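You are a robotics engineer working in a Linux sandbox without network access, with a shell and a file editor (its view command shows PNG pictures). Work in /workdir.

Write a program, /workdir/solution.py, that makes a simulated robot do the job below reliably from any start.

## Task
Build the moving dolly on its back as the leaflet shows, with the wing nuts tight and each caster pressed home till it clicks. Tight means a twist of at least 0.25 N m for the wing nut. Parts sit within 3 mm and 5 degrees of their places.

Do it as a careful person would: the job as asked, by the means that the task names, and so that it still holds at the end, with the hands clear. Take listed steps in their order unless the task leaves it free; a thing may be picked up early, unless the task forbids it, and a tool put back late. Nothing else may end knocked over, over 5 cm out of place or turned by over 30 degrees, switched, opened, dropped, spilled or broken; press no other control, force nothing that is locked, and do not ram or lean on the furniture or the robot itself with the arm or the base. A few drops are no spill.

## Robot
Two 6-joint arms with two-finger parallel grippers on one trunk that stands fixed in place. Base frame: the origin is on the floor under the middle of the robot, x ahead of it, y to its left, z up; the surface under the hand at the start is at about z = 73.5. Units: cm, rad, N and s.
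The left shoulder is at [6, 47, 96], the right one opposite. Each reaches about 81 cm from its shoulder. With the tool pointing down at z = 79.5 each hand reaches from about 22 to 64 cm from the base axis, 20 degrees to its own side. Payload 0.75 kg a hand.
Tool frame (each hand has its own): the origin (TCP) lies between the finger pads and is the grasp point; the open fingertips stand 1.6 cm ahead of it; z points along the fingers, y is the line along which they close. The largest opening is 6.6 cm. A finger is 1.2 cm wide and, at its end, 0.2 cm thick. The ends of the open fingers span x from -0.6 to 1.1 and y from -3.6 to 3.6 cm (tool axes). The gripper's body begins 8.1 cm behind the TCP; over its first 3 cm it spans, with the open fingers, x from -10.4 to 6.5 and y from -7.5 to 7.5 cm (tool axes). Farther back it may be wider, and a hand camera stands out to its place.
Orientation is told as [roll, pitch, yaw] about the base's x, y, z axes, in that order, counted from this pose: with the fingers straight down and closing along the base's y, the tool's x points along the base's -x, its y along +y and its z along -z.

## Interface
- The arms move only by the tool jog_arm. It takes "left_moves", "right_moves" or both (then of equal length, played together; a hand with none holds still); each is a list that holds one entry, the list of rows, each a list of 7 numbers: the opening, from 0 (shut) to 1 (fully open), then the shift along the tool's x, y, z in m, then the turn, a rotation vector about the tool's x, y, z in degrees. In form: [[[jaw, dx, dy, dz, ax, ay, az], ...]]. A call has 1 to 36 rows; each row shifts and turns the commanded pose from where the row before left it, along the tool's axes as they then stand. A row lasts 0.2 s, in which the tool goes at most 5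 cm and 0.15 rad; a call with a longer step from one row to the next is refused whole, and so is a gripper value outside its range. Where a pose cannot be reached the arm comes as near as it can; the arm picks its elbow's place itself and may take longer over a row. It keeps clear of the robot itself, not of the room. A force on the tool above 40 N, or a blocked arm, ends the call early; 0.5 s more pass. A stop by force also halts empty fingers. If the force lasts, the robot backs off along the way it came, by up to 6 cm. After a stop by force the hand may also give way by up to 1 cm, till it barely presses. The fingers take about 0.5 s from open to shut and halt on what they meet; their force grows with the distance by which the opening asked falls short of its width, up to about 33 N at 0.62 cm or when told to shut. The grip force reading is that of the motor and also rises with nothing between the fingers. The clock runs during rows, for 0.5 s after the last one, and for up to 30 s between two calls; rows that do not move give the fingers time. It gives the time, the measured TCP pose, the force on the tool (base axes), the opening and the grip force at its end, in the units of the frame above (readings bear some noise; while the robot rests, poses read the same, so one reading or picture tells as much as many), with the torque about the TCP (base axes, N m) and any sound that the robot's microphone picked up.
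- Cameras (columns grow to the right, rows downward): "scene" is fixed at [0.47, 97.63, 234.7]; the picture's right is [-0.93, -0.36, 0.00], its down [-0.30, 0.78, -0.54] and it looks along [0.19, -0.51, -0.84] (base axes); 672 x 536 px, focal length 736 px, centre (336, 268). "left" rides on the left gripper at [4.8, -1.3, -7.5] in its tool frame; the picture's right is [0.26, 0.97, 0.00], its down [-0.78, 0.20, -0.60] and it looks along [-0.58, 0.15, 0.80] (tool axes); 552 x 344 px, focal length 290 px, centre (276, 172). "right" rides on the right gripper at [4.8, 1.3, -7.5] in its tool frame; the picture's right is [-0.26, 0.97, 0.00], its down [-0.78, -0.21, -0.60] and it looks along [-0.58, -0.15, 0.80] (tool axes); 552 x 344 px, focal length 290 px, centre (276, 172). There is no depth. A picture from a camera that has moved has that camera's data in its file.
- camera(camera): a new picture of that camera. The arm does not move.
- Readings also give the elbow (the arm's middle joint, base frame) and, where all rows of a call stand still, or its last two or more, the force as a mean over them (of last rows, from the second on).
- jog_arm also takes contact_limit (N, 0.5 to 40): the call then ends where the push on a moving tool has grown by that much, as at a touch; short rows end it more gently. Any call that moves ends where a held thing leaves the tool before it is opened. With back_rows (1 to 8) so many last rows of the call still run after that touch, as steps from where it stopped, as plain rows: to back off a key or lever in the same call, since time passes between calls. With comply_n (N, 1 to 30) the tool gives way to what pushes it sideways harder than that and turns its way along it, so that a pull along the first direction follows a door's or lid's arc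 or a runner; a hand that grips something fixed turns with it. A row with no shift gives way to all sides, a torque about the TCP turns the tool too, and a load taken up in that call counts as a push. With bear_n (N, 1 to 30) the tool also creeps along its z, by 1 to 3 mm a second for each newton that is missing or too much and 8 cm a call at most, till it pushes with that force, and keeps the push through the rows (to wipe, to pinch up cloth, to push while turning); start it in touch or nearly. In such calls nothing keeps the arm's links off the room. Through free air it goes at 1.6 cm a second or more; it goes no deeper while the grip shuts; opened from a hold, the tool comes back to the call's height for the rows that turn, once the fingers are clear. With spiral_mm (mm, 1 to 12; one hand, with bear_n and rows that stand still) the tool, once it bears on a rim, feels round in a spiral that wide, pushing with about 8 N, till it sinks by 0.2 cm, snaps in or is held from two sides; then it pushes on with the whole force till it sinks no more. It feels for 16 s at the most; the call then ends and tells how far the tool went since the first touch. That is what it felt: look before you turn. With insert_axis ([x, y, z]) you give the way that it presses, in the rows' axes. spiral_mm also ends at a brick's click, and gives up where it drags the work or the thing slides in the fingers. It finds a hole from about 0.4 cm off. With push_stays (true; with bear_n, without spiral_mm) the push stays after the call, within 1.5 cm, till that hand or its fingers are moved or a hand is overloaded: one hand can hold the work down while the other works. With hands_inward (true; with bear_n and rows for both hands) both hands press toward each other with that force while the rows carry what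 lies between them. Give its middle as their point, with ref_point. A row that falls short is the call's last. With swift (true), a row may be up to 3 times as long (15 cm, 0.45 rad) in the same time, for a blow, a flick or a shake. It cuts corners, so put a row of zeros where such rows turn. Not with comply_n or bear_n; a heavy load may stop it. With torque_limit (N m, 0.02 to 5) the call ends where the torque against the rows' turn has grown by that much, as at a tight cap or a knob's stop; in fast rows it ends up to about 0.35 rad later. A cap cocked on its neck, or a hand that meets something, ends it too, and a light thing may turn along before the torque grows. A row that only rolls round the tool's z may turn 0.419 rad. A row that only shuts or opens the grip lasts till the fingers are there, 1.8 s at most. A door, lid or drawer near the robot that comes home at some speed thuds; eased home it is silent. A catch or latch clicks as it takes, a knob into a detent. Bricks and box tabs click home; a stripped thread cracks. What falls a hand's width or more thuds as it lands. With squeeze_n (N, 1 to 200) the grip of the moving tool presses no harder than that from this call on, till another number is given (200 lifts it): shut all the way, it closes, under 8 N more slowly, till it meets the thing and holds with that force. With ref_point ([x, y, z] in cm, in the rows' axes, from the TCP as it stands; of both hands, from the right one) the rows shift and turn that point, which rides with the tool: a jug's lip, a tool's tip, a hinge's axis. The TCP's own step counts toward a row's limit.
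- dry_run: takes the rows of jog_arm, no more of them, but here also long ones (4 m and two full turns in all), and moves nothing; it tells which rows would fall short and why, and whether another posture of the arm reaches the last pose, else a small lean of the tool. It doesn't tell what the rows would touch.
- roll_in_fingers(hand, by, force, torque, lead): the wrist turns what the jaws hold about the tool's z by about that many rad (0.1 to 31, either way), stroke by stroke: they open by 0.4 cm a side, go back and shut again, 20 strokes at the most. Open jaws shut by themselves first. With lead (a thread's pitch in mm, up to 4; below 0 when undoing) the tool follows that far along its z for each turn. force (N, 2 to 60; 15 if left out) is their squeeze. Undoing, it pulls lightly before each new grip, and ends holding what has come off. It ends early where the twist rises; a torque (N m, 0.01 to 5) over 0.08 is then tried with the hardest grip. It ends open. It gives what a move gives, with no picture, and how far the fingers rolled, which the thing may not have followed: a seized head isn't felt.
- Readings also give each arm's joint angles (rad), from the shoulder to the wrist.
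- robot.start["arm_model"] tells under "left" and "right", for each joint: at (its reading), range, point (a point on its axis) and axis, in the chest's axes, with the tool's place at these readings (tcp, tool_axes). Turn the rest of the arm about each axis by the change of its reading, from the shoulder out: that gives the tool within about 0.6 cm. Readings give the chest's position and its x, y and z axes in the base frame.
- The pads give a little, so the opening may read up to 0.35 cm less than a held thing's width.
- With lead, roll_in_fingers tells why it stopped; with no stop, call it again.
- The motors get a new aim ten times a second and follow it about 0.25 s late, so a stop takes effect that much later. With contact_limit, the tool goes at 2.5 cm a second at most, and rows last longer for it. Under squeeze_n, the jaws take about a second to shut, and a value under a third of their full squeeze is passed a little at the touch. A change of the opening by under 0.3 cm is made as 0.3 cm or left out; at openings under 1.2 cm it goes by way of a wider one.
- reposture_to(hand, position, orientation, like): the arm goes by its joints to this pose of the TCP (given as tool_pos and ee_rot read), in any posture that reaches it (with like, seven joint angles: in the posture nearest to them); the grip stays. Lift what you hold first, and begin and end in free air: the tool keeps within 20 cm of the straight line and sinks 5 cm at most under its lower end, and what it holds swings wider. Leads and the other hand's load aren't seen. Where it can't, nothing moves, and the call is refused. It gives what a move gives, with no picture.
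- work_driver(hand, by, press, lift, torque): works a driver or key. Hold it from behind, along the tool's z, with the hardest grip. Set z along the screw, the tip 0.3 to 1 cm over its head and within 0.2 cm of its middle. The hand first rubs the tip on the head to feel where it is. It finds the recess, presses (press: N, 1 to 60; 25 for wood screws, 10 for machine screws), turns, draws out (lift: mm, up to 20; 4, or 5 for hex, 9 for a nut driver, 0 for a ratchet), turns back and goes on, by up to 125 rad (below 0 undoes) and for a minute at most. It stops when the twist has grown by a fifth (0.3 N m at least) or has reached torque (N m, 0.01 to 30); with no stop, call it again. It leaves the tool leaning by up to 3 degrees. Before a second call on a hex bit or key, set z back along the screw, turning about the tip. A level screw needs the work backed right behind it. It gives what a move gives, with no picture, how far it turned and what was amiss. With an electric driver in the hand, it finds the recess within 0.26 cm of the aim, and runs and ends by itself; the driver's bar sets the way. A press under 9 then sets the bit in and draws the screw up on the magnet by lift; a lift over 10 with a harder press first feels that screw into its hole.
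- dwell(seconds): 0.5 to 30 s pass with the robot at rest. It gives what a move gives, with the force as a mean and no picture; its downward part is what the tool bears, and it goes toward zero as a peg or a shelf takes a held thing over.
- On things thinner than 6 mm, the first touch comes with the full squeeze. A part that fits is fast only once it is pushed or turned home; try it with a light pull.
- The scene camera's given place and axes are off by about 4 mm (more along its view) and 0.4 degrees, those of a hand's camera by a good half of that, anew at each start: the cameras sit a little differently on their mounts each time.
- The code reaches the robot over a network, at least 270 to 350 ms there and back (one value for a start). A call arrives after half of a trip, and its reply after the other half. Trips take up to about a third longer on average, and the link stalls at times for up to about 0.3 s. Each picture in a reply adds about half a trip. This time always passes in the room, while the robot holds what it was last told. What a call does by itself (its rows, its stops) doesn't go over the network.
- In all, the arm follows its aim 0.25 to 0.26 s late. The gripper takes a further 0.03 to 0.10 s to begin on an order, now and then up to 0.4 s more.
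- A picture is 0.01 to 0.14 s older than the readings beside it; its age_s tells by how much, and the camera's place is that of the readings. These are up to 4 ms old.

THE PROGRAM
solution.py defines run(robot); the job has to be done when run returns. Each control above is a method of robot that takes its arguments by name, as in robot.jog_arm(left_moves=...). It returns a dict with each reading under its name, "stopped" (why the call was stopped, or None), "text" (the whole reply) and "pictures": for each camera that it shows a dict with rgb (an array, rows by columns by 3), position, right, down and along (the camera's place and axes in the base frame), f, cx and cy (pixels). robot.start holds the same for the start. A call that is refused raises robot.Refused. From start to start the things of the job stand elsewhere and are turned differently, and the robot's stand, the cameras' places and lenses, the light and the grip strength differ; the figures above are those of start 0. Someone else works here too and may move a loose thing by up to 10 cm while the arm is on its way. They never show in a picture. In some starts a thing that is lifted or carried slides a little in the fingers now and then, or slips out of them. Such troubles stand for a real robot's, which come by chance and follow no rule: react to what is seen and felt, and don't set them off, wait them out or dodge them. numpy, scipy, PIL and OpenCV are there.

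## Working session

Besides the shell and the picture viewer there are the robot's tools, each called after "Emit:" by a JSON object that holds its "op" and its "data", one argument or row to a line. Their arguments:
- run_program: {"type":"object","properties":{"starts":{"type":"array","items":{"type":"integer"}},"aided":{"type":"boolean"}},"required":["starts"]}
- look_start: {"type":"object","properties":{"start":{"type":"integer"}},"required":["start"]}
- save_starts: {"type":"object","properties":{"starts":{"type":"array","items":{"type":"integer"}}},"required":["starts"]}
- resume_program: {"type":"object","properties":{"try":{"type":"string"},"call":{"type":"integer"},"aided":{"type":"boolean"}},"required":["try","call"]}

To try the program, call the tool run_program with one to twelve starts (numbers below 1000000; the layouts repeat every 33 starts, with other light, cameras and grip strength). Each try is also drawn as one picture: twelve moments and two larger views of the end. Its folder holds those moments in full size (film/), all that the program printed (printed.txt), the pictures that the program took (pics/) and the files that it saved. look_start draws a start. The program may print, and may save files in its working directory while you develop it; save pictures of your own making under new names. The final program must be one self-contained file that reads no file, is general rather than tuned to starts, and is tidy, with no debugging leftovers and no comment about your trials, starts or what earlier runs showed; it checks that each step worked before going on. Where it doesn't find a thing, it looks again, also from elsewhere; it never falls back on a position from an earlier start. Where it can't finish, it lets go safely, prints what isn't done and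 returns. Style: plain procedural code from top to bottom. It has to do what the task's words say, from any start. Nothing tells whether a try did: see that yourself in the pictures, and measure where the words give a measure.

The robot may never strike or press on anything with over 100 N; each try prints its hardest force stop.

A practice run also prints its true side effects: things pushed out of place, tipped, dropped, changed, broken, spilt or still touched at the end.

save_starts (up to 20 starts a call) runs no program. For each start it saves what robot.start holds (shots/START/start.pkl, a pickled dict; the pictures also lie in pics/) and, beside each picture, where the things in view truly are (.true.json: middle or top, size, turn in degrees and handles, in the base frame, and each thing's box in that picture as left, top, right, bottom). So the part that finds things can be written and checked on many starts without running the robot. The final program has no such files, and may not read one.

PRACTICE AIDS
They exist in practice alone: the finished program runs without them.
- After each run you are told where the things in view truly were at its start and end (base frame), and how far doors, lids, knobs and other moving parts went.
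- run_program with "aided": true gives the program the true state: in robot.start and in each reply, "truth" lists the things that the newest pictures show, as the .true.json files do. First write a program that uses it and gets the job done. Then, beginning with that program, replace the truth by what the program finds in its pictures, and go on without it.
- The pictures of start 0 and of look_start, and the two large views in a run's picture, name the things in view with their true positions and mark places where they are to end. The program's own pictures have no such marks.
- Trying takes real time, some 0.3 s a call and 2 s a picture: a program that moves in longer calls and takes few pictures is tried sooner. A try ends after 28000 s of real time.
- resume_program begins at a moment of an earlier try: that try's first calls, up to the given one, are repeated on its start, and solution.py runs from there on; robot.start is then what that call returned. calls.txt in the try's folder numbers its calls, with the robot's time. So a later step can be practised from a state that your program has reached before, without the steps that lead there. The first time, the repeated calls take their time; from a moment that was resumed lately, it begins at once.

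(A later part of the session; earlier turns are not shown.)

```bash
cd /workdir && cat src/p8_skills.py
```

```text
# ---------------------------------------------------------------- keeping track of the work

def swivels(kind, turns):
    """Turns of a part about its round axes, which leave much of its outline as it is."""
    turns = np.r_[turns, np.negative(turns)]
    return dict(nut=[*rz(turns)], caster=[*rz(turns), *(shift(*WHEEL) @ ry(turns) @ inv(shift(*WHEEL)))]).get(kind, [])


def refit(thing, view, slack):
    """Fits a loose thing anew, from near where it was."""
    trial = fit_loose(view, thing, slack)
    if trial['match'] < 0.72:
        trial = max([trial] + [fit_loose(view, dict(thing, T=thing['T'] @ T), slack) for T in swivels(thing['kind'], (0.3, 0.6, 1.0))], key=merit)
    trace_view('refit', view, trial)  # DEV
    trace('moved', six_of(inv(thing['T']) @ trial['T']))  # DEV
    if matches(trial):
        thing['T'] = trial['T']
    return matches(trial)


def refit_grip(hand, view, slack=1.0):
    """Fits how the part lies in the fingers, with more slack where it seems to have slid or turned."""
    thing, trials = held_by(hand), []
    for scale, T in [(slack, np.eye(4))] + [(1, T) for T in swivels(thing['kind'], (0.2, 0.45))] + [(2, np.eye(4)), (4, np.eye(4))]:
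        trial = dict(thing, T=view['tool'] @ thing['grip'] @ T)
        spread = scale * np.array([0.2, 0.06 + 0.06 / scale, 0.15, 0.03, 0.08, 0.03])
        fit([view], [trial], others_than(thing), [([trial], view['tool'] @ shift(*PINCH), spread)], (int(24 * scale), 8, 4, 2.5))
        trial['drawn'] = STATE.get('drawn')  # DEV
        trials.append(trial)
        if trials[0]['match'] > 0.76:
            break
    best = max(trials, key=merit)
    STATE['drawn'] = best['drawn']  # DEV
    trace_view('grip', view, best)  # DEV
    trace('slid', len(trials), six_of(TO_PINCH @ inv(view['tool']) @ best['T'] @ inv(thing['grip']) @ shift(*PINCH)).round(2).tolist())  # DEV
    if matches(best):
        thing.update(grip=inv(view['tool']) @ best['T'], T=best['T'])
    return matches(best)


def fit_assembly(view, deck, slack):
    """Copies of the deck and its wooden and rubber parts, fitted as one from the given pose of the deck."""
    trials = [dict(t, T=deck if t['seat'] is None else deck @ t['seat']) for t in assembly() if t['kind'] not in ('nut', 'caster')]
    pivot = shift(*view['tool'][:2, 3], TABLE_Z + 3)
    fit([view], trials, others_than(*trials), [(trials, pivot, [slack, slack, 0.1, 0.003, 0.003, slack / 25])], (int(40 * slack) + 6, 8, 4))
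    return trials


def match_of(trials):
    """The share of the edges that are found; with hardly any in view, nothing speaks against the poses."""
    return (sum(t['seen'] * t['match'] for t in trials) + 8) / (sum(t['seen'] for t in trials) + 8)


def refit_assembly(view, slack=0.3, least=0):
    """Fits the assembly as a whole, then each part within its play. False where the view doesn't bear it out."""
    level_assembly()
    tries = [fit_assembly(view, STATE['deck']['T'], slack)]
    if match_of(tries[0]) < 0.6:
        tries.append(fit_assembly(view, STATE['deck']['T'], 1.3))
    trials = max(tries, key=lambda trials: sum(map(merit, trials)))
    freedoms = [([t], t['T'], [PLAY_IN_SEAT[t['kind']]] * 2 + [0.02, 0.001, 0.001, PLAY_IN_SEAT[t['kind']] / 7]) for t in trials[1:]]
    fit([view], trials, others_than(*trials), freedoms + [(trials, trials[0]['T'], [0.1, 0.1, 0.05, 0.001, 0.001, 0.004])], (7, 4, 2.5))
    trace_view('assembly', view, *trials)  # DEV
    trace('deck moved', six_of(inv(STATE['deck']['T']) @ trials[0]['T']).round(3).tolist())  # DEV
    if match_of(trials) < 0.6 or sum(t['seen'] for t in trials) < least:
        return False
    move_assembly(trials[0]['T'])
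    for thing in assembly():
        thing['T'] = next((t['T'] for t in trials if t['name'] is thing['name']), thing['T'])
    return True


def stand_back(hand, point, distance=18, elsewhere=False):
    """Raises the hand to where its camera has the point well in view, if asked from another side than now."""
    arm, heading = STATE[hand], yaw_of(tool_of(hand) @ DOWN)
    poses = np.array([viewpoint(hand, point, distance + more, heading + turn, tilt) for more in (0, 4)
                      for turn in np.arange(-6, 7) * 0.4 for tilt in (0, 0.25, -0.25, 0.5, -0.5)])
    q = joints_for(hand, poses)
    cost = abs(q - arm['q']) @ [2, 2, 1, 1, 1, 0.6] + 100 * ~in_range(q) + 100 * (path_gaps(room_for(steep=1), hand, q, FULL_OPEN) < 2)
    cost += 50 * elsewhere * (apart(poses @ arm['mount'], tool_of(hand) @ arm['mount']) < 11)
    return travel(hand, poses[cost.argmin()], None if held_by(hand) else FULL_OPEN)


def find_assembly(hand):
    """Looks for the deck from higher up, where it is not where it was."""
    for distance in (24, 31):
        deck = STATE['deck']['T']
        stand_back(hand, apply(deck, (-5 * SIDE[hand], 0, 3)), distance)
        view = look(hand)
        if refit_assembly(view, 0.6, 25):
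            return True
        places = RANDOM.uniform(-1, 1, (200, 3)) * [10, 10, 0.3]
        tries = [fit_assembly(view, deck @ shift(x, y) @ rz(turn), 1.5) for x, y, turn in places]
        move_assembly(max(tries, key=lambda trials: sum(map(merit, trials)))[0]['T'])
        if refit_assembly(view, 0.6, 25):
            return True
        move_assembly(deck)
    return False


def holds(hand):
    """Whether the fingers still hold their part; if not, it has to be looked for."""
    thing, arm = held_by(hand), STATE[hand]
    if thing and not (arm['grasp'] > 1.5 and abs(arm['width'] - thing['width'] + 0.1) < 0.55):
        trace('LOST', thing['kind'])  # DEV
        forget(thing)
        work_jaws(hand, min(arm['width'] + 1, FULL_OPEN), squeeze_n=200)
        glide(hand, tool_of(hand) @ shift(z=-BACK_OFF))
    return held_by(hand) is not None


# ---------------------------------------------------------------- taking and setting down

SQUEEZE = dict(spine=200, rail=200, nut=200, ring=4, caster=200)


def over_deck(thing):
    return (abs(apply(inv(STATE['deck']['T']), thing['T'][:3, 3]))[:2] < (20, 13.5)).all()


def resists_pull(hand):
    """Whether the held part stays down under a light pull."""
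    ease(hand)
    low = tool_of(hand)[2, 3]
    stroke(hand, (0, 0, 0.2))
    for _ in range(8):
        trace('pull', round(tool_of(hand)[2, 3] - low, 2), felt_way(hand)[1:3])  # DEV
        if tool_of(hand)[2, 3] > low + 0.6 or felt_way(hand)[1:3].mean() < -1.4:
            break
        shove(hand, np.array([0, 0, 0.2]), 0.1, touching=True)
    resists = tool_of(hand)[2, 3] <= low + 0.6
    ease(hand)
    return resists


def take(move):
    """Picks a thing up as planned. False where it lies otherwise than the plan had it, or doesn't come along."""
    thing, hand, opening = move['thing'], move['hand'], move['opening']
    grasp, planned = move['grasp'] @ rolled(move['roll']), thing['T']
    trace('PLAN', thing['kind'], thing['T'][:3, 3], hand, 'cost %.1f width %.1f roll %.2f lean %.0f own %.0f' % (move['cost'], move['width'], move['roll'], np.degrees(PI - lean_of(thing['T'] @ move['grasp'])), np.degrees(lean_of(thing['T']))), None if move['place'] is None else (move['place'][:3, 3], np.degrees(lean_of(move['place'])).round()))  # DEV
    take_turn(hand)
    if not travel(hand, planned @ grasp @ shift(z=-BACK_OFF), FULL_OPEN):
        return False
    view = look(hand)
    take_in(view)
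    if not any(t is thing for t in STATE['things']) or not refit(thing, view, 0.5):
        forget(thing)
        return False
    if apart(thing['T'] @ grasp, planned @ grasp) > 2 or np.isinf(pose_costs(room_for(thing), hand, thing['T'] @ grasp, opening, -0.1)):
        trace('REPLAN')  # DEV
        return False
    glide(hand, thing['T'] @ grasp @ shift(z=-2.6), opening=opening)
    if not refit(thing, look(hand), 0.2):
        forget(thing)
        return False
    nudge(hand, thing['T'] @ grasp @ shift(z=-1.3))
    settle(hand, thing['T'] @ grasp @ shift(z=-1.3), across=0.2, height=0.6, tries=2)
    nudge(hand, thing['T'] @ grasp)
    if not settle(hand, thing['T'] @ grasp, across=0.15, height=0.17, tries=3):
        glide(hand, tool_of(hand) @ shift(z=-BACK_OFF))
        return False
    work_jaws(hand, 0, squeeze_n=SQUEEZE[thing['kind']])
    grip = rolled(move['roll']) @ inv(tool_of(hand)) @ thing['T']
    thing.update(held=hand, width=move['width'], grip=shift(y=-(grip @ move['grasp'] @ inv(TO_PINCH))[1, 3]) @ grip)
    if not holds(hand):
        return False
    if over_deck(thing) and thing['T'][2, 3] > TABLE_Z + DECK_TOP + 2.4 and resists_pull(hand):
        let_go(hand)
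        forget(thing)
        find_assembly(hand)
        return False
    glide(hand, shift(z=BACK_OFF) @ tool_of(hand))
    if holds(hand) and not refit_grip(hand, look(hand)):
        glide(hand, shift(z=0.2 - BACK_OFF) @ tool_of(hand))
        let_go(hand)
        forget(thing)
    return holds(hand)


def let_go(hand):
    thing = held_by(hand)
    thing['held'] = None
    work_jaws(hand, min(thing['width'] + 1.0, FULL_OPEN), squeeze_n=200)
    glide(hand, tool_of(hand) @ shift(z=-BACK_OFF))


def set_down(hand, place=None):
    """Lays the held part down at the given place or, where the grip doesn't allow that, at another."""
    thing, room = held_by(hand), room_for()
    places, costs = spare_places(room, thing['kind'])
    if place is not None:
        places, costs = np.vstack([[place], places]), np.r_[-20, costs]
    places = places[:, None] @ ALIKE[thing['kind']]
    costs = costs[:, None] + pose_costs(room, hand, places @ inv(thing['grip']), min(thing['width'] + 0.8, FULL_OPEN), -0.1)
    if np.isinf(costs.min(initial=np.inf)):
        return lower_here(hand)
    place = places.reshape(-1, 4, 4)[costs.argmin()]
    travel(hand, shift(z=3) @ place @ inv(thing['grip']))
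    if not holds(hand):
        return
    refit_grip(hand, look(hand))
    T = place @ inv(thing['grip'])
    glide(hand, shift(z=1) @ T)
    for height in (0.1, 0):
        if tool_of(hand)[2, 3] > T[2, 3] + 0.25 and pressing(hand) < 5:
            nudge(hand, shift(z=height) @ T)
    if holds(hand):
        thing['T'] = shift(*thing['T'][:2, 3] - place[:2, 3]) @ place
        let_go(hand)
        if not refit(thing, look(hand), 0.4):
            forget(thing)


def lower_here(hand):
    """Lets the held part down onto whatever is under it, in whatever attitude it has."""
    thing = held_by(hand)
    points = apply(thing['T'], CLOUDS[thing['kind']])
    glide(hand, shift(z=0.1 - (points[:, 2] - room_for()['tops'][cells_of(points)]).min()) @ tool_of(hand), 0.5)
    let_go(hand)
    forget(thing)


def set_fingertips(thing, point, by=(0, 0, 0), hands=tuple(SIDE)):
    """Brings shut fingertips to a point by a thing, leaning so that they can go on by so much. Returns the hand."""
    leans = (ALL_ROUND[:, None] @ ry(np.radians([0, 12, -12, 24, -24, 36, -36])) @ DOWN @ shift(-0.3, 0, -1.59)).reshape(-1, 4, 4)
    fixed = thing['seat'] is not None or thing is STATE['deck']
    tools, before, after = shift(*apply(thing['T'], point)) @ leans, room_for(), room_for(*assembly() if fixed else [thing])
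    costs = np.array([pose_costs(before, hand, tools, 0) + pose_costs(after, hand, shift(*by) @ tools, 0) for hand in hands])
    h, k = np.unravel_index(costs.argmin(), costs.shape)
    hand = hands[h]
    trace('tips', hand, costs.min(), np.degrees(PI - lean_of(leans[k])))  # DEV
    if np.isinf(costs.min()):
        return None
    take_turn(hand)
    travel(hand, tools[k] @ shift(z=-BACK_OFF), FULL_OPEN)
    if not (refit_assembly(look(hand), 0.5) if fixed else refit(thing, look(hand), 0.5)):
        return None
    T = shift(*apply(thing['T'], point)) @ leans[k]
    work_jaws(hand, 0)
    glide(hand, T @ shift(z=-1.2))
    nudge(hand, T)
    settle(hand, T, across=0.2, tries=2)
    return hand


def slide(thing, point, by, force=0, hands=tuple(SIDE)):
    """Slides a thing by so much along the table, with fingertips beside it or, given a force, on its top."""
    hand = set_fingertips(thing, point, by, hands)
    if hand:
        if force:
            stroke(hand, (0, 0, -0.5), force)
        haul(hand, by, force)
        ease(hand)
        glide(hand, tool_of(hand) @ shift(z=-BACK_OFF))
        work_jaws(hand, FULL_OPEN)
    return hand


def push_deck(distance):
    """Pushes the deck away by its near edge."""
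    deck = STATE['deck']
    hand = slide(deck, (0, -13.7, 0.8), deck['T'][:3, 1] * (distance + 0.9))
    if hand:
        move_assembly(deck['T'] @ shift(y=distance))
        find_assembly(hand)


def draw_deck(hand, distance):
    """Draws the deck's end on this hand's side closer, by the seated spine."""
    deck, end = STATE['deck'], -SIDE[hand]
    if slide(deck, (12 * end, 2.7, DECK_TOP + 0.6), -deck['T'][:3, 1] * (distance + 0.9), hands=[hand]):
        move_assembly(deck['T'] @ shift(-11 * end) @ rz(-end * distance / 23) @ shift(11 * end))
        find_assembly(hand)


def drag(thing, point, by, force):
    """Slides a loose part, then looks where it has got to."""
    hand = slide(thing, point, by, force)
    if hand:
        thing['T'] = shift(*by * 0.9) @ thing['T']
        stand_back(hand, thing['T'][:3, 3], 24)
    if not (hand and refit(thing, look(hand), 1.5)):
        forget(thing)


def free_spine(spine):
    """Draws the spine out from under the robot's platform, after making room for that where the deck is in the way."""
    def gap():
        return -apply(inv(STATE['deck']['T']), spine['T'][:3, 3])[1] - 14

    wanted = np.clip(23.5 - spine['T'][0, 3], 1.5, 6)
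    if gap() < wanted + 1.5 and apart(STATE['deck']['T'], STATE['deck at first']) < 1:
        push_deck(min(wanted + 2 - gap(), 3.3))
    drag(spine, (0, 0.5 * np.sign(spine['T'][0, 1]), 1.3), np.array([np.clip(gap() - 2, 1, wanted), 0, 0]), 9)


def free_part(thing):
    """Drags a part by its top, or a ring by its hole, to where fingers can take it."""
    kind, room = thing['kind'], room_for(thing)
    ways = np.vstack([ALL_ROUND[:, :3, 0] * far for far in (2, 4, 6)])
    costs = grasp_costs(room, kind, (shift(*ways.T) @ thing['T'])[:, None] @ ALIKE[kind]).min(axis=(0, 2, 3))
    costs += [np.inf if max(sunk(shift(*way * k) @ thing['T'], kind, room['tops']).max() for k in (0.5, 1)) > 0.6 else np.linalg.norm(way) for way in ways]
    if np.isinf(costs.min()):
        return forget(thing)
    top = apply(thing['T'], HEART.get(kind, (0, 0, 0)))
    top[2] = room_for()['tops'][cells_of(top)] + 0.5
    drag(thing, apply(inv(thing['T']), top), ways[costs.argmin()], 0 if kind == 'ring' else 6)


# ---------------------------------------------------------------- seating parts

# How far over its seat a part first meets what it goes on, and the point of it that has to line up.
ENTRY = dict(spine=PEG_TOP - DECK_TOP, rail=STUD_TOP - DECK_TOP, nut=STUD_TOP - DECK_TOP - RAIL_TOP, ring=BOSS_TOP - RAIL_TOP,
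             caster=STEM - COLLAR)
MATING = dict(spine=(0, 0, -0.8), rail=(0, 0, 0), nut=(0, 0, 0), ring=(0, 0, -0.7), caster=(0, 0, -STEM))
# How low a part has to be brought before it is let go.
LOW_ENOUGH = dict(spine=0.3, rail=0.9, ring=0.3, caster=0.85)
# A part that seems no farther than this from its place is on its pins; one that isn't lies much farther off.
NEAR_ENOUGH = dict(spine=0.65, rail=0.6, nut=0.8, ring=0.8, caster=0.8)
PLAY_IN_SEAT = dict(spine=0.04, rail=0.1, ring=0.1)


def off_seat(thing, seat):
    return six_of(inv(seat_at(thing['kind'], seat)) @ thing['T'])


def astray(thing, seat):
    """How far the farthest point of a part is beside or above its place; a round part may be turned as it likes."""
    off, points = inv(seat_at(thing['kind'], seat)) @ thing['T'], CLOUDS[thing['kind']]
    if ALIKE_IN_SEAT[thing['kind']] is ALL_ROUND:
        off = off @ rz(-yaw_of(off))
    return np.linalg.norm(np.maximum(apply(off, points) - points, [-np.inf, -np.inf, 0]), axis=1).max()


def over_seat(thing, seat, height):
    """The tool's pose that has the held part so high over its seat, and the point of the tool that has to be there."""
    return shift(z=height) @ seat_at(thing['kind'], seat) @ inv(thing['grip']), apply(thing['grip'], MATING[thing['kind']])


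def line_up(hand, seat):
    """Brings the held part just over its seat. Returns the seat, turned as the part is to sit in it, or None."""
    thing = held_by(hand)
    kind = thing['kind']
    seats = seat @ ALIKE_IN_SEAT[kind]
    tools = shift(z=LET_GO[kind]) @ seat_at(kind, seat) @ ALIKE_IN_SEAT[kind] @ inv(thing['grip'])
    costs = pose_costs(room_for(), hand, tools, min(thing['width'] + 0.8, FULL_OPEN), -0.2)
    if kind == 'nut':
        costs += 3 * abs(joints_for(hand, tools)[:, 5] - 2.3 * SIDE[hand])
    trace('seat cost', costs.min().round(1))  # DEV
    seat = seats[costs.argmin()]
    if np.isinf(costs.min()) or not travel(hand, over_seat(thing, seat, ENTRY[kind] + 3)[0]):
        return None
    for height, slack in ((1.5, 0.5), (0.7, 0.15), (0.7, 0.1)):
        if not holds(hand):
            return None
        view = look(hand)
        if not refit_grip(hand, view, slack * 2):
            return None
        if not refit_assembly(view, slack):
            find_assembly(hand)
            return None
        T, point = over_seat(thing, seat, ENTRY[kind] + height)
        if height < 1 and np.linalg.norm(six_of(inv(T) @ tool_of(hand))[3:] * [1, 1, 1.5]) < 0.02:
            nudge(hand, T, point)
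            break
        glide(hand, T, 0.7)
    for height in (0.4, 0.3, 0.22, 0.15):
        off = apply(tool_of(hand), point) - apply(over_seat(thing, seat, ENTRY[kind])[0], point)
        if np.hypot(*off[:2]) > 0.07 or off[2] > 0.5:
            nudge(hand, over_seat(thing, seat, ENTRY[kind] + height)[0], point)
    return seat if holds(hand) else None


def feel_round(hand):
    down = tool_of(hand)[:3, :3].T @ [0, 0, -1]
    send(hand, np.zeros((3, 6)), bear_n=6, spiral_mm=5, insert_axis=down.tolist())


def wiggle(hand):
    """Circles and twists the held part a little, to free it where it binds."""
    order, angles = STATE[hand]['order'], np.arange(17) * PI / 4
    size = np.sin(np.linspace(0, PI, 17)) ** 0.5
    poses = shift(0.2 * size * np.cos(angles), 0.2 * size * np.sin(angles)) @ level_at(order) @ rz(0.035 * size * np.sin(1.5 * angles))
    poses = poses @ inv(level_at(order)) @ order
    send(hand, six_of(inv(poses[:-1]) @ poses[1:]), touching=True)


def lower_in(hand, seat):
    """Lowers the held part onto its pins, feeling for them where it rests on their ends, and looks whether it is down."""
    thing = held_by(hand)
    entry, low = ENTRY[thing['kind']], LOW_ENOUGH[thing['kind']]
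    nudge(hand, *over_seat(thing, seat, entry - 0.4), 0.2, touching=True)
    remedies = [feel_round, wiggle]
    for _ in range(12):
        height = off_seat(thing, seat)[2]
        trace('lower', off_seat(thing, seat).round(3).tolist(), round(pressing(hand), 1))  # DEV
        if not holds(hand):
            return False
        if height < low:
            break
        if pressing(hand) < 4:
            shove(hand, np.array([0, 0, -min(height - LET_GO[thing['kind']], 0.35 if height > entry - 0.5 else 0.9)]), 0.3, touching=True)
        elif remedies:
            remedies.pop(0 if height > entry - 0.45 else -1)(hand)
        else:
            break
    view = look(hand)
    refit_grip(hand, view)
    refit_assembly(view, 0.3)
    trace('down', off_seat(thing, seat).round(3).tolist(), round(astray(thing, seat), 2))  # DEV
    return astray(thing, seat) < low + 0.5


def press_till_click(hand):
    for force in range(11, 52, 5):
        if STATE['clicked'] or pressing(hand) > 27 or not stroke(hand, (0, 0, 0), force):
            break
    ease(hand)
    return STATE['clicked']


def sight_part(hand, thing, seat, released):
    """The better of two fits of a part that was let go: in its seat, or as it was released over that."""
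    kind, view = thing['kind'], look(hand)
    if not refit_assembly(view, 0.3) and find_assembly(hand):
        view = look(hand)
    home = seat_at(kind, seat)
    trials = [fit_loose(view, dict(thing, T=home), 0.1, 0.2 if kind in ('nut', 'caster') else 0.01, 0.01),
              fit_loose(view, dict(thing, T=home @ released), 0.4, 0.1, 0.08)]
    for t in trials:  # DEV
        trace('inspect', off_seat(t, seat).round(3).tolist(), '%.2f/%.0f astray %.2f' % (t['match'], t['seen'], astray(t, seat)))  # DEV
    trace_view('inspect', view, trials[-1])  # DEV
    return max(trials, key=lambda t: t['match'] + 0.05 * (t is trials[0]))


def inspect(hand, thing, seat, fast):
    """Counts a part to the assembly if it was felt to be fast or is seen in its place, from up to three sides."""
    kind = thing['kind']
    if ALIKE_IN_SEAT[kind] is ALL_ROUND:
        seat = seat @ rz(yaw_of(inv(seat_at(kind, seat)) @ thing['T']))
    released, thing['T'] = inv(seat_at(kind, seat)) @ thing['T'], seat_at(kind, seat)
    for attempt in range(3):
        stand_back(hand, thing['T'][:3, 3], 18 + 2 * attempt, attempt > 0)
        seen = sight_part(hand, thing, seat, released)
        sits = matches(seen) and astray(seen, seat) < NEAR_ENOUGH[kind]
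        if sits or fast:
            thing.update(seat=seat, T=seen['T'] if sits else seat_at(kind, seat))
            return True
    thing['T'] = seen['T']
    if not matches(seen):
        forget(thing)
    return False


# ---------------------------------------------------------------- screwing a wing nut down

PITCH, TIGHT = 0.125, 0.45
# The openings that clear and that catch the wings, the angle at which the fingers meet these, and the run-up.
WIDE, NARROW, CATCH, RUN_UP = 5.8, 2.7, 1.0, 0.75


def wrist_roll(hand):
    return -SIDE[hand] * STATE[hand]['q'][5]


def start_nut(hand, seat):
    """Sets the held nut on its stud and gives it the first turn. True where it has caught the thread."""
    nut = held_by(hand)
    nudge(hand, *over_seat(nut, seat, ENTRY['nut'] - 0.15), 0.15, touching=True)
    for _ in range(4):
        trace('lower', off_seat(nut, seat).round(3).tolist(), round(pressing(hand), 1))  # DEV
        if pressing(hand) > 2.5:
            break
        shove(hand, np.array([0, 0, -0.2]), 0.1, touching=True)
    if np.hypot(*off_seat(nut, seat)[:2]) > 0.22 or pressing(hand) > 18:
        return False
    roll(hand, min(PI + 0.6, 2.9 - wrist_roll(hand)), 0.25, touching=True)
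    trace('started', off_seat(nut, seat).round(3).tolist(), round(pressing(hand), 1))  # DEV
    return resists_pull(hand) and holds(hand)


def sight_nut(hand, nut, seat):
    """Finds how the wings stand. False where the stud is in plain view with no nut on it."""
    view = look(hand)
    refit_assembly(view, 0.3)
    nut['T'] = shift(z=off_seat(nut, seat)[2].clip(0, ENTRY['nut'])) @ level_at(seat_at('nut', seat)) @ rz(yaw_of(nut['T']))
    best = max((fit_loose(view, dict(nut, T=nut['T'] @ rz(turn)), 0.08, 0.15, 0.02) for turn in np.arange(-4, 4) * PI / 8), key=merit)
    trace_view('nut', view, best)  # DEV
    trace('nut', six_of(inv(nut['T']) @ best['T']).round(3).tolist(), 'height %.2f' % off_seat(best, seat)[2])  # DEV
    if matches(best):
        nut['T'] = level_at(nut['T']) @ rz(yaw_of(best['T']))
    return best['match'] > 0.3 or best['seen'] < 20


def centre_on(hand, seat):
    """Sets the open fingers upright round the stud, at the height of the wings."""
    T = shift(z=2.94) @ level_at(seat_at('nut', seat)) @ rz(yaw_of(tool_of(hand) @ DOWN)) @ DOWN
    if lean_of(tool_of(hand) @ DOWN) > 0.05:
        glide(hand, T, 0.5)
    if apart(tool_of(hand), T) > 0.22:
        settle(hand, T, across=0.15, height=0.2, tries=2)
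        ease(hand)


def tighten(hand):
    """Turns on in small steps while the twist rises."""
    for _ in range(9):
        if abs(STATE[hand]['torque'][2]) > TIGHT or wrist_roll(hand) > 3.0:
            break
        roll(hand, 0.035, touching=True)
    return abs(STATE[hand]['torque'][2]) > TIGHT


def screw_down(hand, nut, seat):
    """Pushes the wings round with the parted fingers, half a turn a stroke, till the nut is tight."""
    height, tight, nut['held'] = ENTRY['nut'] - PITCH / 2, False, None
    work_jaws(hand, WIDE)
    for count in range(30):
        if count % 3 == 0 and not sight_nut(hand, nut, seat):
            break
        centre_on(hand, seat)
        wings = yaw_of(inv(tool_of(hand)) @ nut['T'])
        roll(hand, (wrist_roll(hand) + wings + CATCH - RUN_UP + 2.9) % PI - 2.9 - wrist_roll(hand), opening=WIDE)
        begun = wrist_roll(hand)
        reply = roll(hand, min(PI + RUN_UP, 2.7 - begun), 0.4 if height > 0.24 else 0.085, opening=NARROW, torque_limit=0.15, touching=True)
        tight = bool(reply['stopped']) and tighten(hand)
        height -= (wrist_roll(hand) - begun - RUN_UP) / (2 * PI) * PITCH
        nut['T'] = shift(z=max(height, 0)) @ level_at(seat_at('nut', seat)) @ rz(yaw_of(tool_of(hand) @ rz(-CATCH)))
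        trace('stroke', count, 'height %.2f' % height, tight)  # DEV
        roll(hand, -0.3, 0.15, touching=True)
        work_jaws(hand, WIDE)
        if tight:
            break
    glide(hand, shift(z=BACK_OFF) @ tool_of(hand))
    return tight
```

```bash
cd /workdir && cat src/p9_job.py src/dev.py src/x9.py sum.sh res.py
```

```text
# ---------------------------------------------------------------- the job

NAMES = dict(spine='spine', rail='rails', nut='wing nuts', ring='bumper rings', caster='casters')


def hand_for(y):
    return 'left' if y > STATE['deck']['T'][1, 3] else 'right'


def search(kind):
    """Looks for a missing part, first round the spot where one was missed, then all over the table."""
    def found():
        return len(all_of(kind)) >= COUNT[kind]

    x, y = np.clip(STATE['missed'], (20, -58), (74, 58))
    for reach in (5, 14):
        if not found():
            survey(hand_for(y), patch(x - reach, x + reach, y - reach, y + reach), found)
    survey_table(found)


def put_in(hand, seat):
    """Takes the held part to its seat and makes it fast there. True once it is seen to sit."""
    thing = held_by(hand)
    kind, turned = thing['kind'], None
    STATE['clicked'] = False
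    for _ in range(4):
        turned = line_up(hand, seat)
        if turned is not None and (start_nut if kind == 'nut' else lower_in)(hand, turned):
            break
        if not holds(hand):
            return False
        if turned is not None:
            trace('RETRY')  # DEV
            ease(hand)
            glide(hand, shift(z=ENTRY[kind] + 2 - off_seat(thing, turned)[2]) @ tool_of(hand), 0.7)
        if not holds(hand):
            return False
    else:
        set_down(hand)
        return False
    trace_state('%s%d in' % (kind, len(assembly())))  # DEV
    if kind == 'nut':
        fast = screw_down(hand, thing, turned)
    else:
        fast = kind == 'caster' and press_till_click(hand)
        let_go(hand)
    if not inspect(hand, thing, turned, fast):
        return False
    if kind == 'nut' and not fast:
        STATE['doubts'].append('a wing nut is on its stud but did not get tight')
    if kind == 'caster' and not fast and not press_wheel(thing):
        STATE['doubts'].append('a caster was pressed hard but not heard to click')
    return True


def press_wheel(caster):
    """Presses on the wheel of a caster that hasn't clicked yet."""
    for _ in range(3):
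        hand = None if STATE['clicked'] else set_fingertips(caster, np.add(WHEEL, (0, 0, 3.0)))
        if hand:
            stroke(hand, (0, 0, -0.5), 5)
            press_till_click(hand)
            glide(hand, tool_of(hand) @ shift(z=-BACK_OFF))
    return STATE['clicked']


def bring_studs_in_reach():
    """Draws an end of the deck a little closer where its hand could not stand upright over each stud."""
    room, seats = room_of([], 3), seats_of('nut')
    for _ in range(3):
        costs = [seat_costs(room, 'nut', seat).min() for seat in seats]
        if max(costs) > 5 and apart(STATE['deck']['T'], STATE['deck at first']) < 2.6:
            draw_deck('right' if seats[np.argmax(costs)][0, 3] > 0 else 'left', 3.0)


def next_move(things, seat, mishaps):
    """The next move for the things, or for a neighbour that is in their way; None where no grasp will do."""
    whim = min(mishaps, 4)
    move = clearing_move(things, whim) if mishaps == 4 else None
    return move or best_move(things, seat, whim) or righting_move(things, whim) or clearing_move(things, whim)


def mount(kind, seat):
    """Gets a part into a seat, with a fresh look and a new plan after each mishap."""
    mishaps = 0
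    for _ in range(24):
        if mishaps:  # DEV
            trace('MISHAPS', mishaps)  # DEV
        if mishaps > 10:
            break
        if len(all_of(kind)) < COUNT[kind]:
            search(kind)
        things = [t for t in loose(kind) if over_deck(t)] or loose(kind)
        if not things:
            mishaps += 3
        elif np.isinf(seat_costs(room_for(*things), kind, seat).min()):
            mishaps += 3
            trace('SEAT out of reach')  # DEV
            x, y = seat_at(kind, seat)[:2, 3]
            survey(hand_for(y), patch(x - 6, x + 6, y - 6, y + 6))
            if kind != 'spine':
                bring_studs_in_reach()
        elif not (move := next_move(things, seat, mishaps)):
            mishaps += 1
            trace('STUCK', kind, things[0]['T'][:3, 3])  # DEV
            (free_spine if kind == 'spine' and things[0]['T'][0, 3] < 23 else free_part)(things[0])
        elif not take(move):
            mishaps += 1
        elif move['place'] is not None:
            set_down(move['hand'], move['place'])
        elif put_in(move['hand'], seat):
            return True
        else:
            mishaps += 1
    return False


def wake(robot):
    STATE.update(robot=robot, things=[], white={}, clicked=False, doubts=[], missed=(45, -35))
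    STATE['robot'] = Counted(robot)  # DEV
    for hand in SIDE:
        STATE[hand] = dict(errors=np.zeros(15), opening=FULL_OPEN, parked=False)
    take_reading(robot.start)
    for hand in SIDE:
        arm, way = STATE[hand], felt_way(hand)
        arm.update(way=way, order=order_for(hand, arm['q'], way), mount=find_mount(hand, robot.start['pictures'][hand]))


def get_ready():
    sights = []
    if not (find_deck() and calibrate('right', sights) and calibrate('left', sights)):
        return False
    STATE['deck at first'] = STATE['deck']['T']
    survey_table()
    survey_table(all_found)
    trace_state('surveyed')  # DEV
    return True


def build():
    """Mounts the parts in the leaflet's order. False where one of them can't be mounted."""
    for kind in STEPS:
        for seat in seats_of(kind):
            if any(t['kind'] == kind and apart(t['seat'], seat) < 1 for t in assembly()[1:]):  # DEV
                continue  # DEV
            if not mount(kind, seat):
                return False
            if kind == 'spine':
                bring_studs_in_reach()
            trace_state('done%d' % (len(assembly()) - 1))  # DEV
    return True


def clear_away():
    """Sets down whatever is still held and takes the hands up to their own sides."""
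    for hand in SIDE:
        if held_by(hand):
            set_down(hand)
        park(hand)


def look_over():
    """A last look at each end of the dolly, from well clear of it."""
    for hand in SIDE:
        stand_back(hand, apply(STATE['deck']['T'], (-STUD_X * SIDE[hand], 0, 5)), 33)
        if not refit_assembly(look(hand), 0.6, 25):
            STATE['doubts'].append('the %s end does not look as it should' % hand)


def report():
    seated = [t['kind'] for t in STATE['things'] if t['seat'] is not None]
    undone = ['%d of the %d %s not mounted' % (COUNT[k] - seated.count(k), COUNT[k], NAMES[k]) for k in STEPS if seated.count(k) < COUNT[k]]
    print('Not done: ' + '; '.join(undone + STATE['doubts']) if undone or STATE['doubts'] else 'The dolly is built.')


def run(robot):
    wake(robot)
    built = False
    try:
        built = get_ready() and build()
    except (robot.Refused, ValueError) as trouble:
        STATE['doubts'].append('the work broke off (%s)' % trouble)
        import traceback; trace(traceback.format_exc())  # DEV
    clear_away()
    if built:
        look_over()
    report()


import pickle, os, time
LOG = dict(lines=[], views=[], n=0)
np.set_printoptions(precision=2, suppress=True, linewidth=200)


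def trace(*words):
    LOG['lines'].append(' '.join(str(w) for w in words))
    if LOG.get('echo'):
        print(LOG['lines'][-1])


def trace_reply(hand, reply, q, felt):
    arm = STATE[hand]
    off = tool_of(hand)[:3, 3] - tool_at(hand, q)[:3, 3]
    extra = [l.split('; the commanded')[0][:110] for l in reply['text'].split('\n') if not l.startswith(('time', 'stops so far', 'left_', 'right_', 'chest', 'left joints', 'right joints'))]
    LOG.setdefault('raw', []).append(dict(hand=hand, expected=q, q=arm['q'], F=arm['force'], M=arm['torque'], way=arm['way'], felt=felt, held=(held_by(hand) or {}).get('kind'), t=reply['time'], stopped=reply['stopped']))
    f = lambda v, n=2: '[' + ' '.join('%.*f' % (n, x) for x in v) + ']'
    trace('  ', hand[0] + '%.0f' % reply['time'], f(tool_of(hand)[:3, 3]), 'off' + f(off), 'w%.2f/%.0f' % (arm['width'], arm['grasp']), 'F' + f(arm['force'], 0), 'Mz%.2f' % arm['torque'][2], f(felt[1:3], 1), ' | '.join(extra))


def trace_view(tag, view, *things):
    LOG['n'] += 1
    im = cv2.resize(view['rgb'], None, fx=1.5, fy=1.5, interpolation=cv2.INTER_CUBIC)
    d = STATE.pop('drawn', None)
    if d:
        for p, g in zip(d['pixels'], d['good']):
            cv2.circle(im, tuple(np.round(((p + .5) * 1.5 - .5) * 16).astype(int)), 14, (0, 255, 0) if g else (255, 0, 255), -1, cv2.LINE_AA, 4)
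    words = ' '.join('%s %.2f/%.0f' % (t['kind'], t.get('match', 0), t.get('seen', 0)) for t in things)
    cv2.putText(im, '%d %s' % (LOG['n'], tag), (4, 18), 0, 0.6, (255, 255, 0), 2)
    trace('view', LOG['n'], tag, words)
    if not LOG.get('nosave'):
        cv2.imwrite('f%03d.jpg' % LOG['n'], im[..., ::-1], [cv2.IMWRITE_JPEG_QUALITY, 88])
        LOG['views'].append(dict(n=LOG['n'], tag=tag, view={k: v for k, v in view.items() if k not in ('rgb', 'image')},
                                 png=cv2.imencode('.png', view['rgb'])[1], things=[dict(t) for t in STATE['things']], used=[dict(t) for t in things]))


def trace_look(tag, view):
    STATE.pop('drawn', None)
    trace_view(tag, view)


def trace_save():
    trace('TIME cpu %.0f jog %.0f camera %.0f' % (time.process_time(), LOG.get('jog_arm', 0), LOG.get('camera', 0)))
    open('trace.txt', 'w').write('\n'.join(LOG['lines']) + '\n')
    pickle.dump(dict(views=LOG['views'], states=LOG.get('states'), raw=LOG.get('raw')), open('trace.pkl', 'wb'))


def trace_state(tag):
    LOG.setdefault('states', {})[tag] = pickle.dumps({k: v for k, v in STATE.items() if k not in ('robot', 'drawn')})
    trace('STATE', tag, 'call', LOG.get('calls'))
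    if tag == LOG.get('stop'):
        raise StopIteration


class Counted:
    def __init__(self, robot):
        self.robot = robot

    def __getattr__(self, name):
        item = getattr(self.robot, name)
        if name in ('start', 'Refused'):
            return item

        def call(**kw):
            t0 = time.time()
            reply = item(**kw)
            LOG[name] = LOG.get(name, 0) + time.time() - t0
            LOG['calls'] = LOG.get('calls', 0) + 1
            return reply
        return call


def resume(robot, run, tag):
    STATE.update(pickle.loads(pickle.load(open('/workdir/runs/%s/trace.pkl' % run, 'rb'))['states'][tag]), robot=Counted(robot))
    take_reading(robot.start)
    STATE.setdefault('deck at first', STATE['deck']['T'])
    trace('BASE', robot.start['time'])
    for hand in SIDE:
        STATE[hand].update(way=felt_way(hand), order=order_for(hand, STATE[hand]['q'], felt_way(hand)))


KIND_OF = {'dolly deck': 'deck', 'dolly spine': 'spine', 'dolly rail': 'rail', 'wing nut': 'nut', 'bumper ring': 'ring', 'stem caster': 'caster', 'caster stand': 'stand'}


def truth_things(truth):
    out = []
    for t in truth:
        kind = KIND_OF[t['name']]
        yaw = np.radians(t['yaw'])
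        T = flat_at(*t['centre'][:2], yaw) @ shift(z={'spine': 0.8, 'ring': 0.7}.get(kind, 0))
        if kind == 'caster':
            T = shift(*t['centre']) @ rz(yaw) @ rx(np.radians(t['tilt'])) @ shift(-1.05, 0, -1.7)
        if not any(o['kind'] == kind and apart(o['T'], T) < 1 for o in out):
            out.append(new_thing(kind, T))
    return out


RESUME = {}
whole_run = run


def run(robot):
    try:
        if robot.start['time'] > 1:
            name, tag, LOG['stop'] = RESUME[min(RESUME, key=lambda t: abs(t - robot.start['time']))]
            resume(robot, name, tag)
            built = build()
            clear_away()
            if built:
                look_over()
            report()
        else:
            whole_run(robot)
    except StopIteration:
        pass
    finally:
        trace_save()
#!/bin/bash
# short story of a run
grep -E "^(PLAN|REPLAN|MISHAPS|LOST|FORGET|RETRY|STATE done|STUCK|SEAT|tips|TIME|seat cost inf)|force on the tool passed|left the tool|blocked|out of reach|heard: [^s]" runs/$1/trace.txt | sed 's/ off\[[^]]*\]//; s/stopped in row [0-9]* ([a-z]* hand)://; s/(the readings.*//; s/ roll 0.00//; s/ None$//; s/^STATE //; s/  */ /g' | cut -c1-125 | awk '{ if ($0!=p) print; p=$0 }'
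"""res.py RUN_startS:tag ... -> sets RESUME in x9.py, builds, prints the calls to resume from"""
import sys,re,os
R={}
for a in sys.argv[1:]:
    run,tag,stop=(a+':').split(':')[:3]
    lines=open(f'runs/{run}/trace.txt').read().split('\n')
    n=[int(l.split()[-1]) for l in lines if l.startswith('STATE '+tag+' call')][-1]
    calls=[l.split() for l in open(f'runs/{run}/calls.txt') if l[0].isdigit()]
    base=[l for l in lines if l.startswith('BASE')]
    if base:
        t0=float(base[0].split()[1]); k=min(range(len(calls)),key=lambda i:abs(float(calls[i][1])-t0)); n+=int(calls[k][0])
    t=[float(c[1]) for c in calls if int(c[0])==n][0]
    R[t]=(run,tag,stop); print(run,tag,'call',n,'time',t)
s=open('src/x9.py').read()
open('src/x9.py','w').write(re.sub(r'RESUME = .*',f'RESUME = {R}',s,count=1))
os.system('python3 build.py src/x9.py')
```

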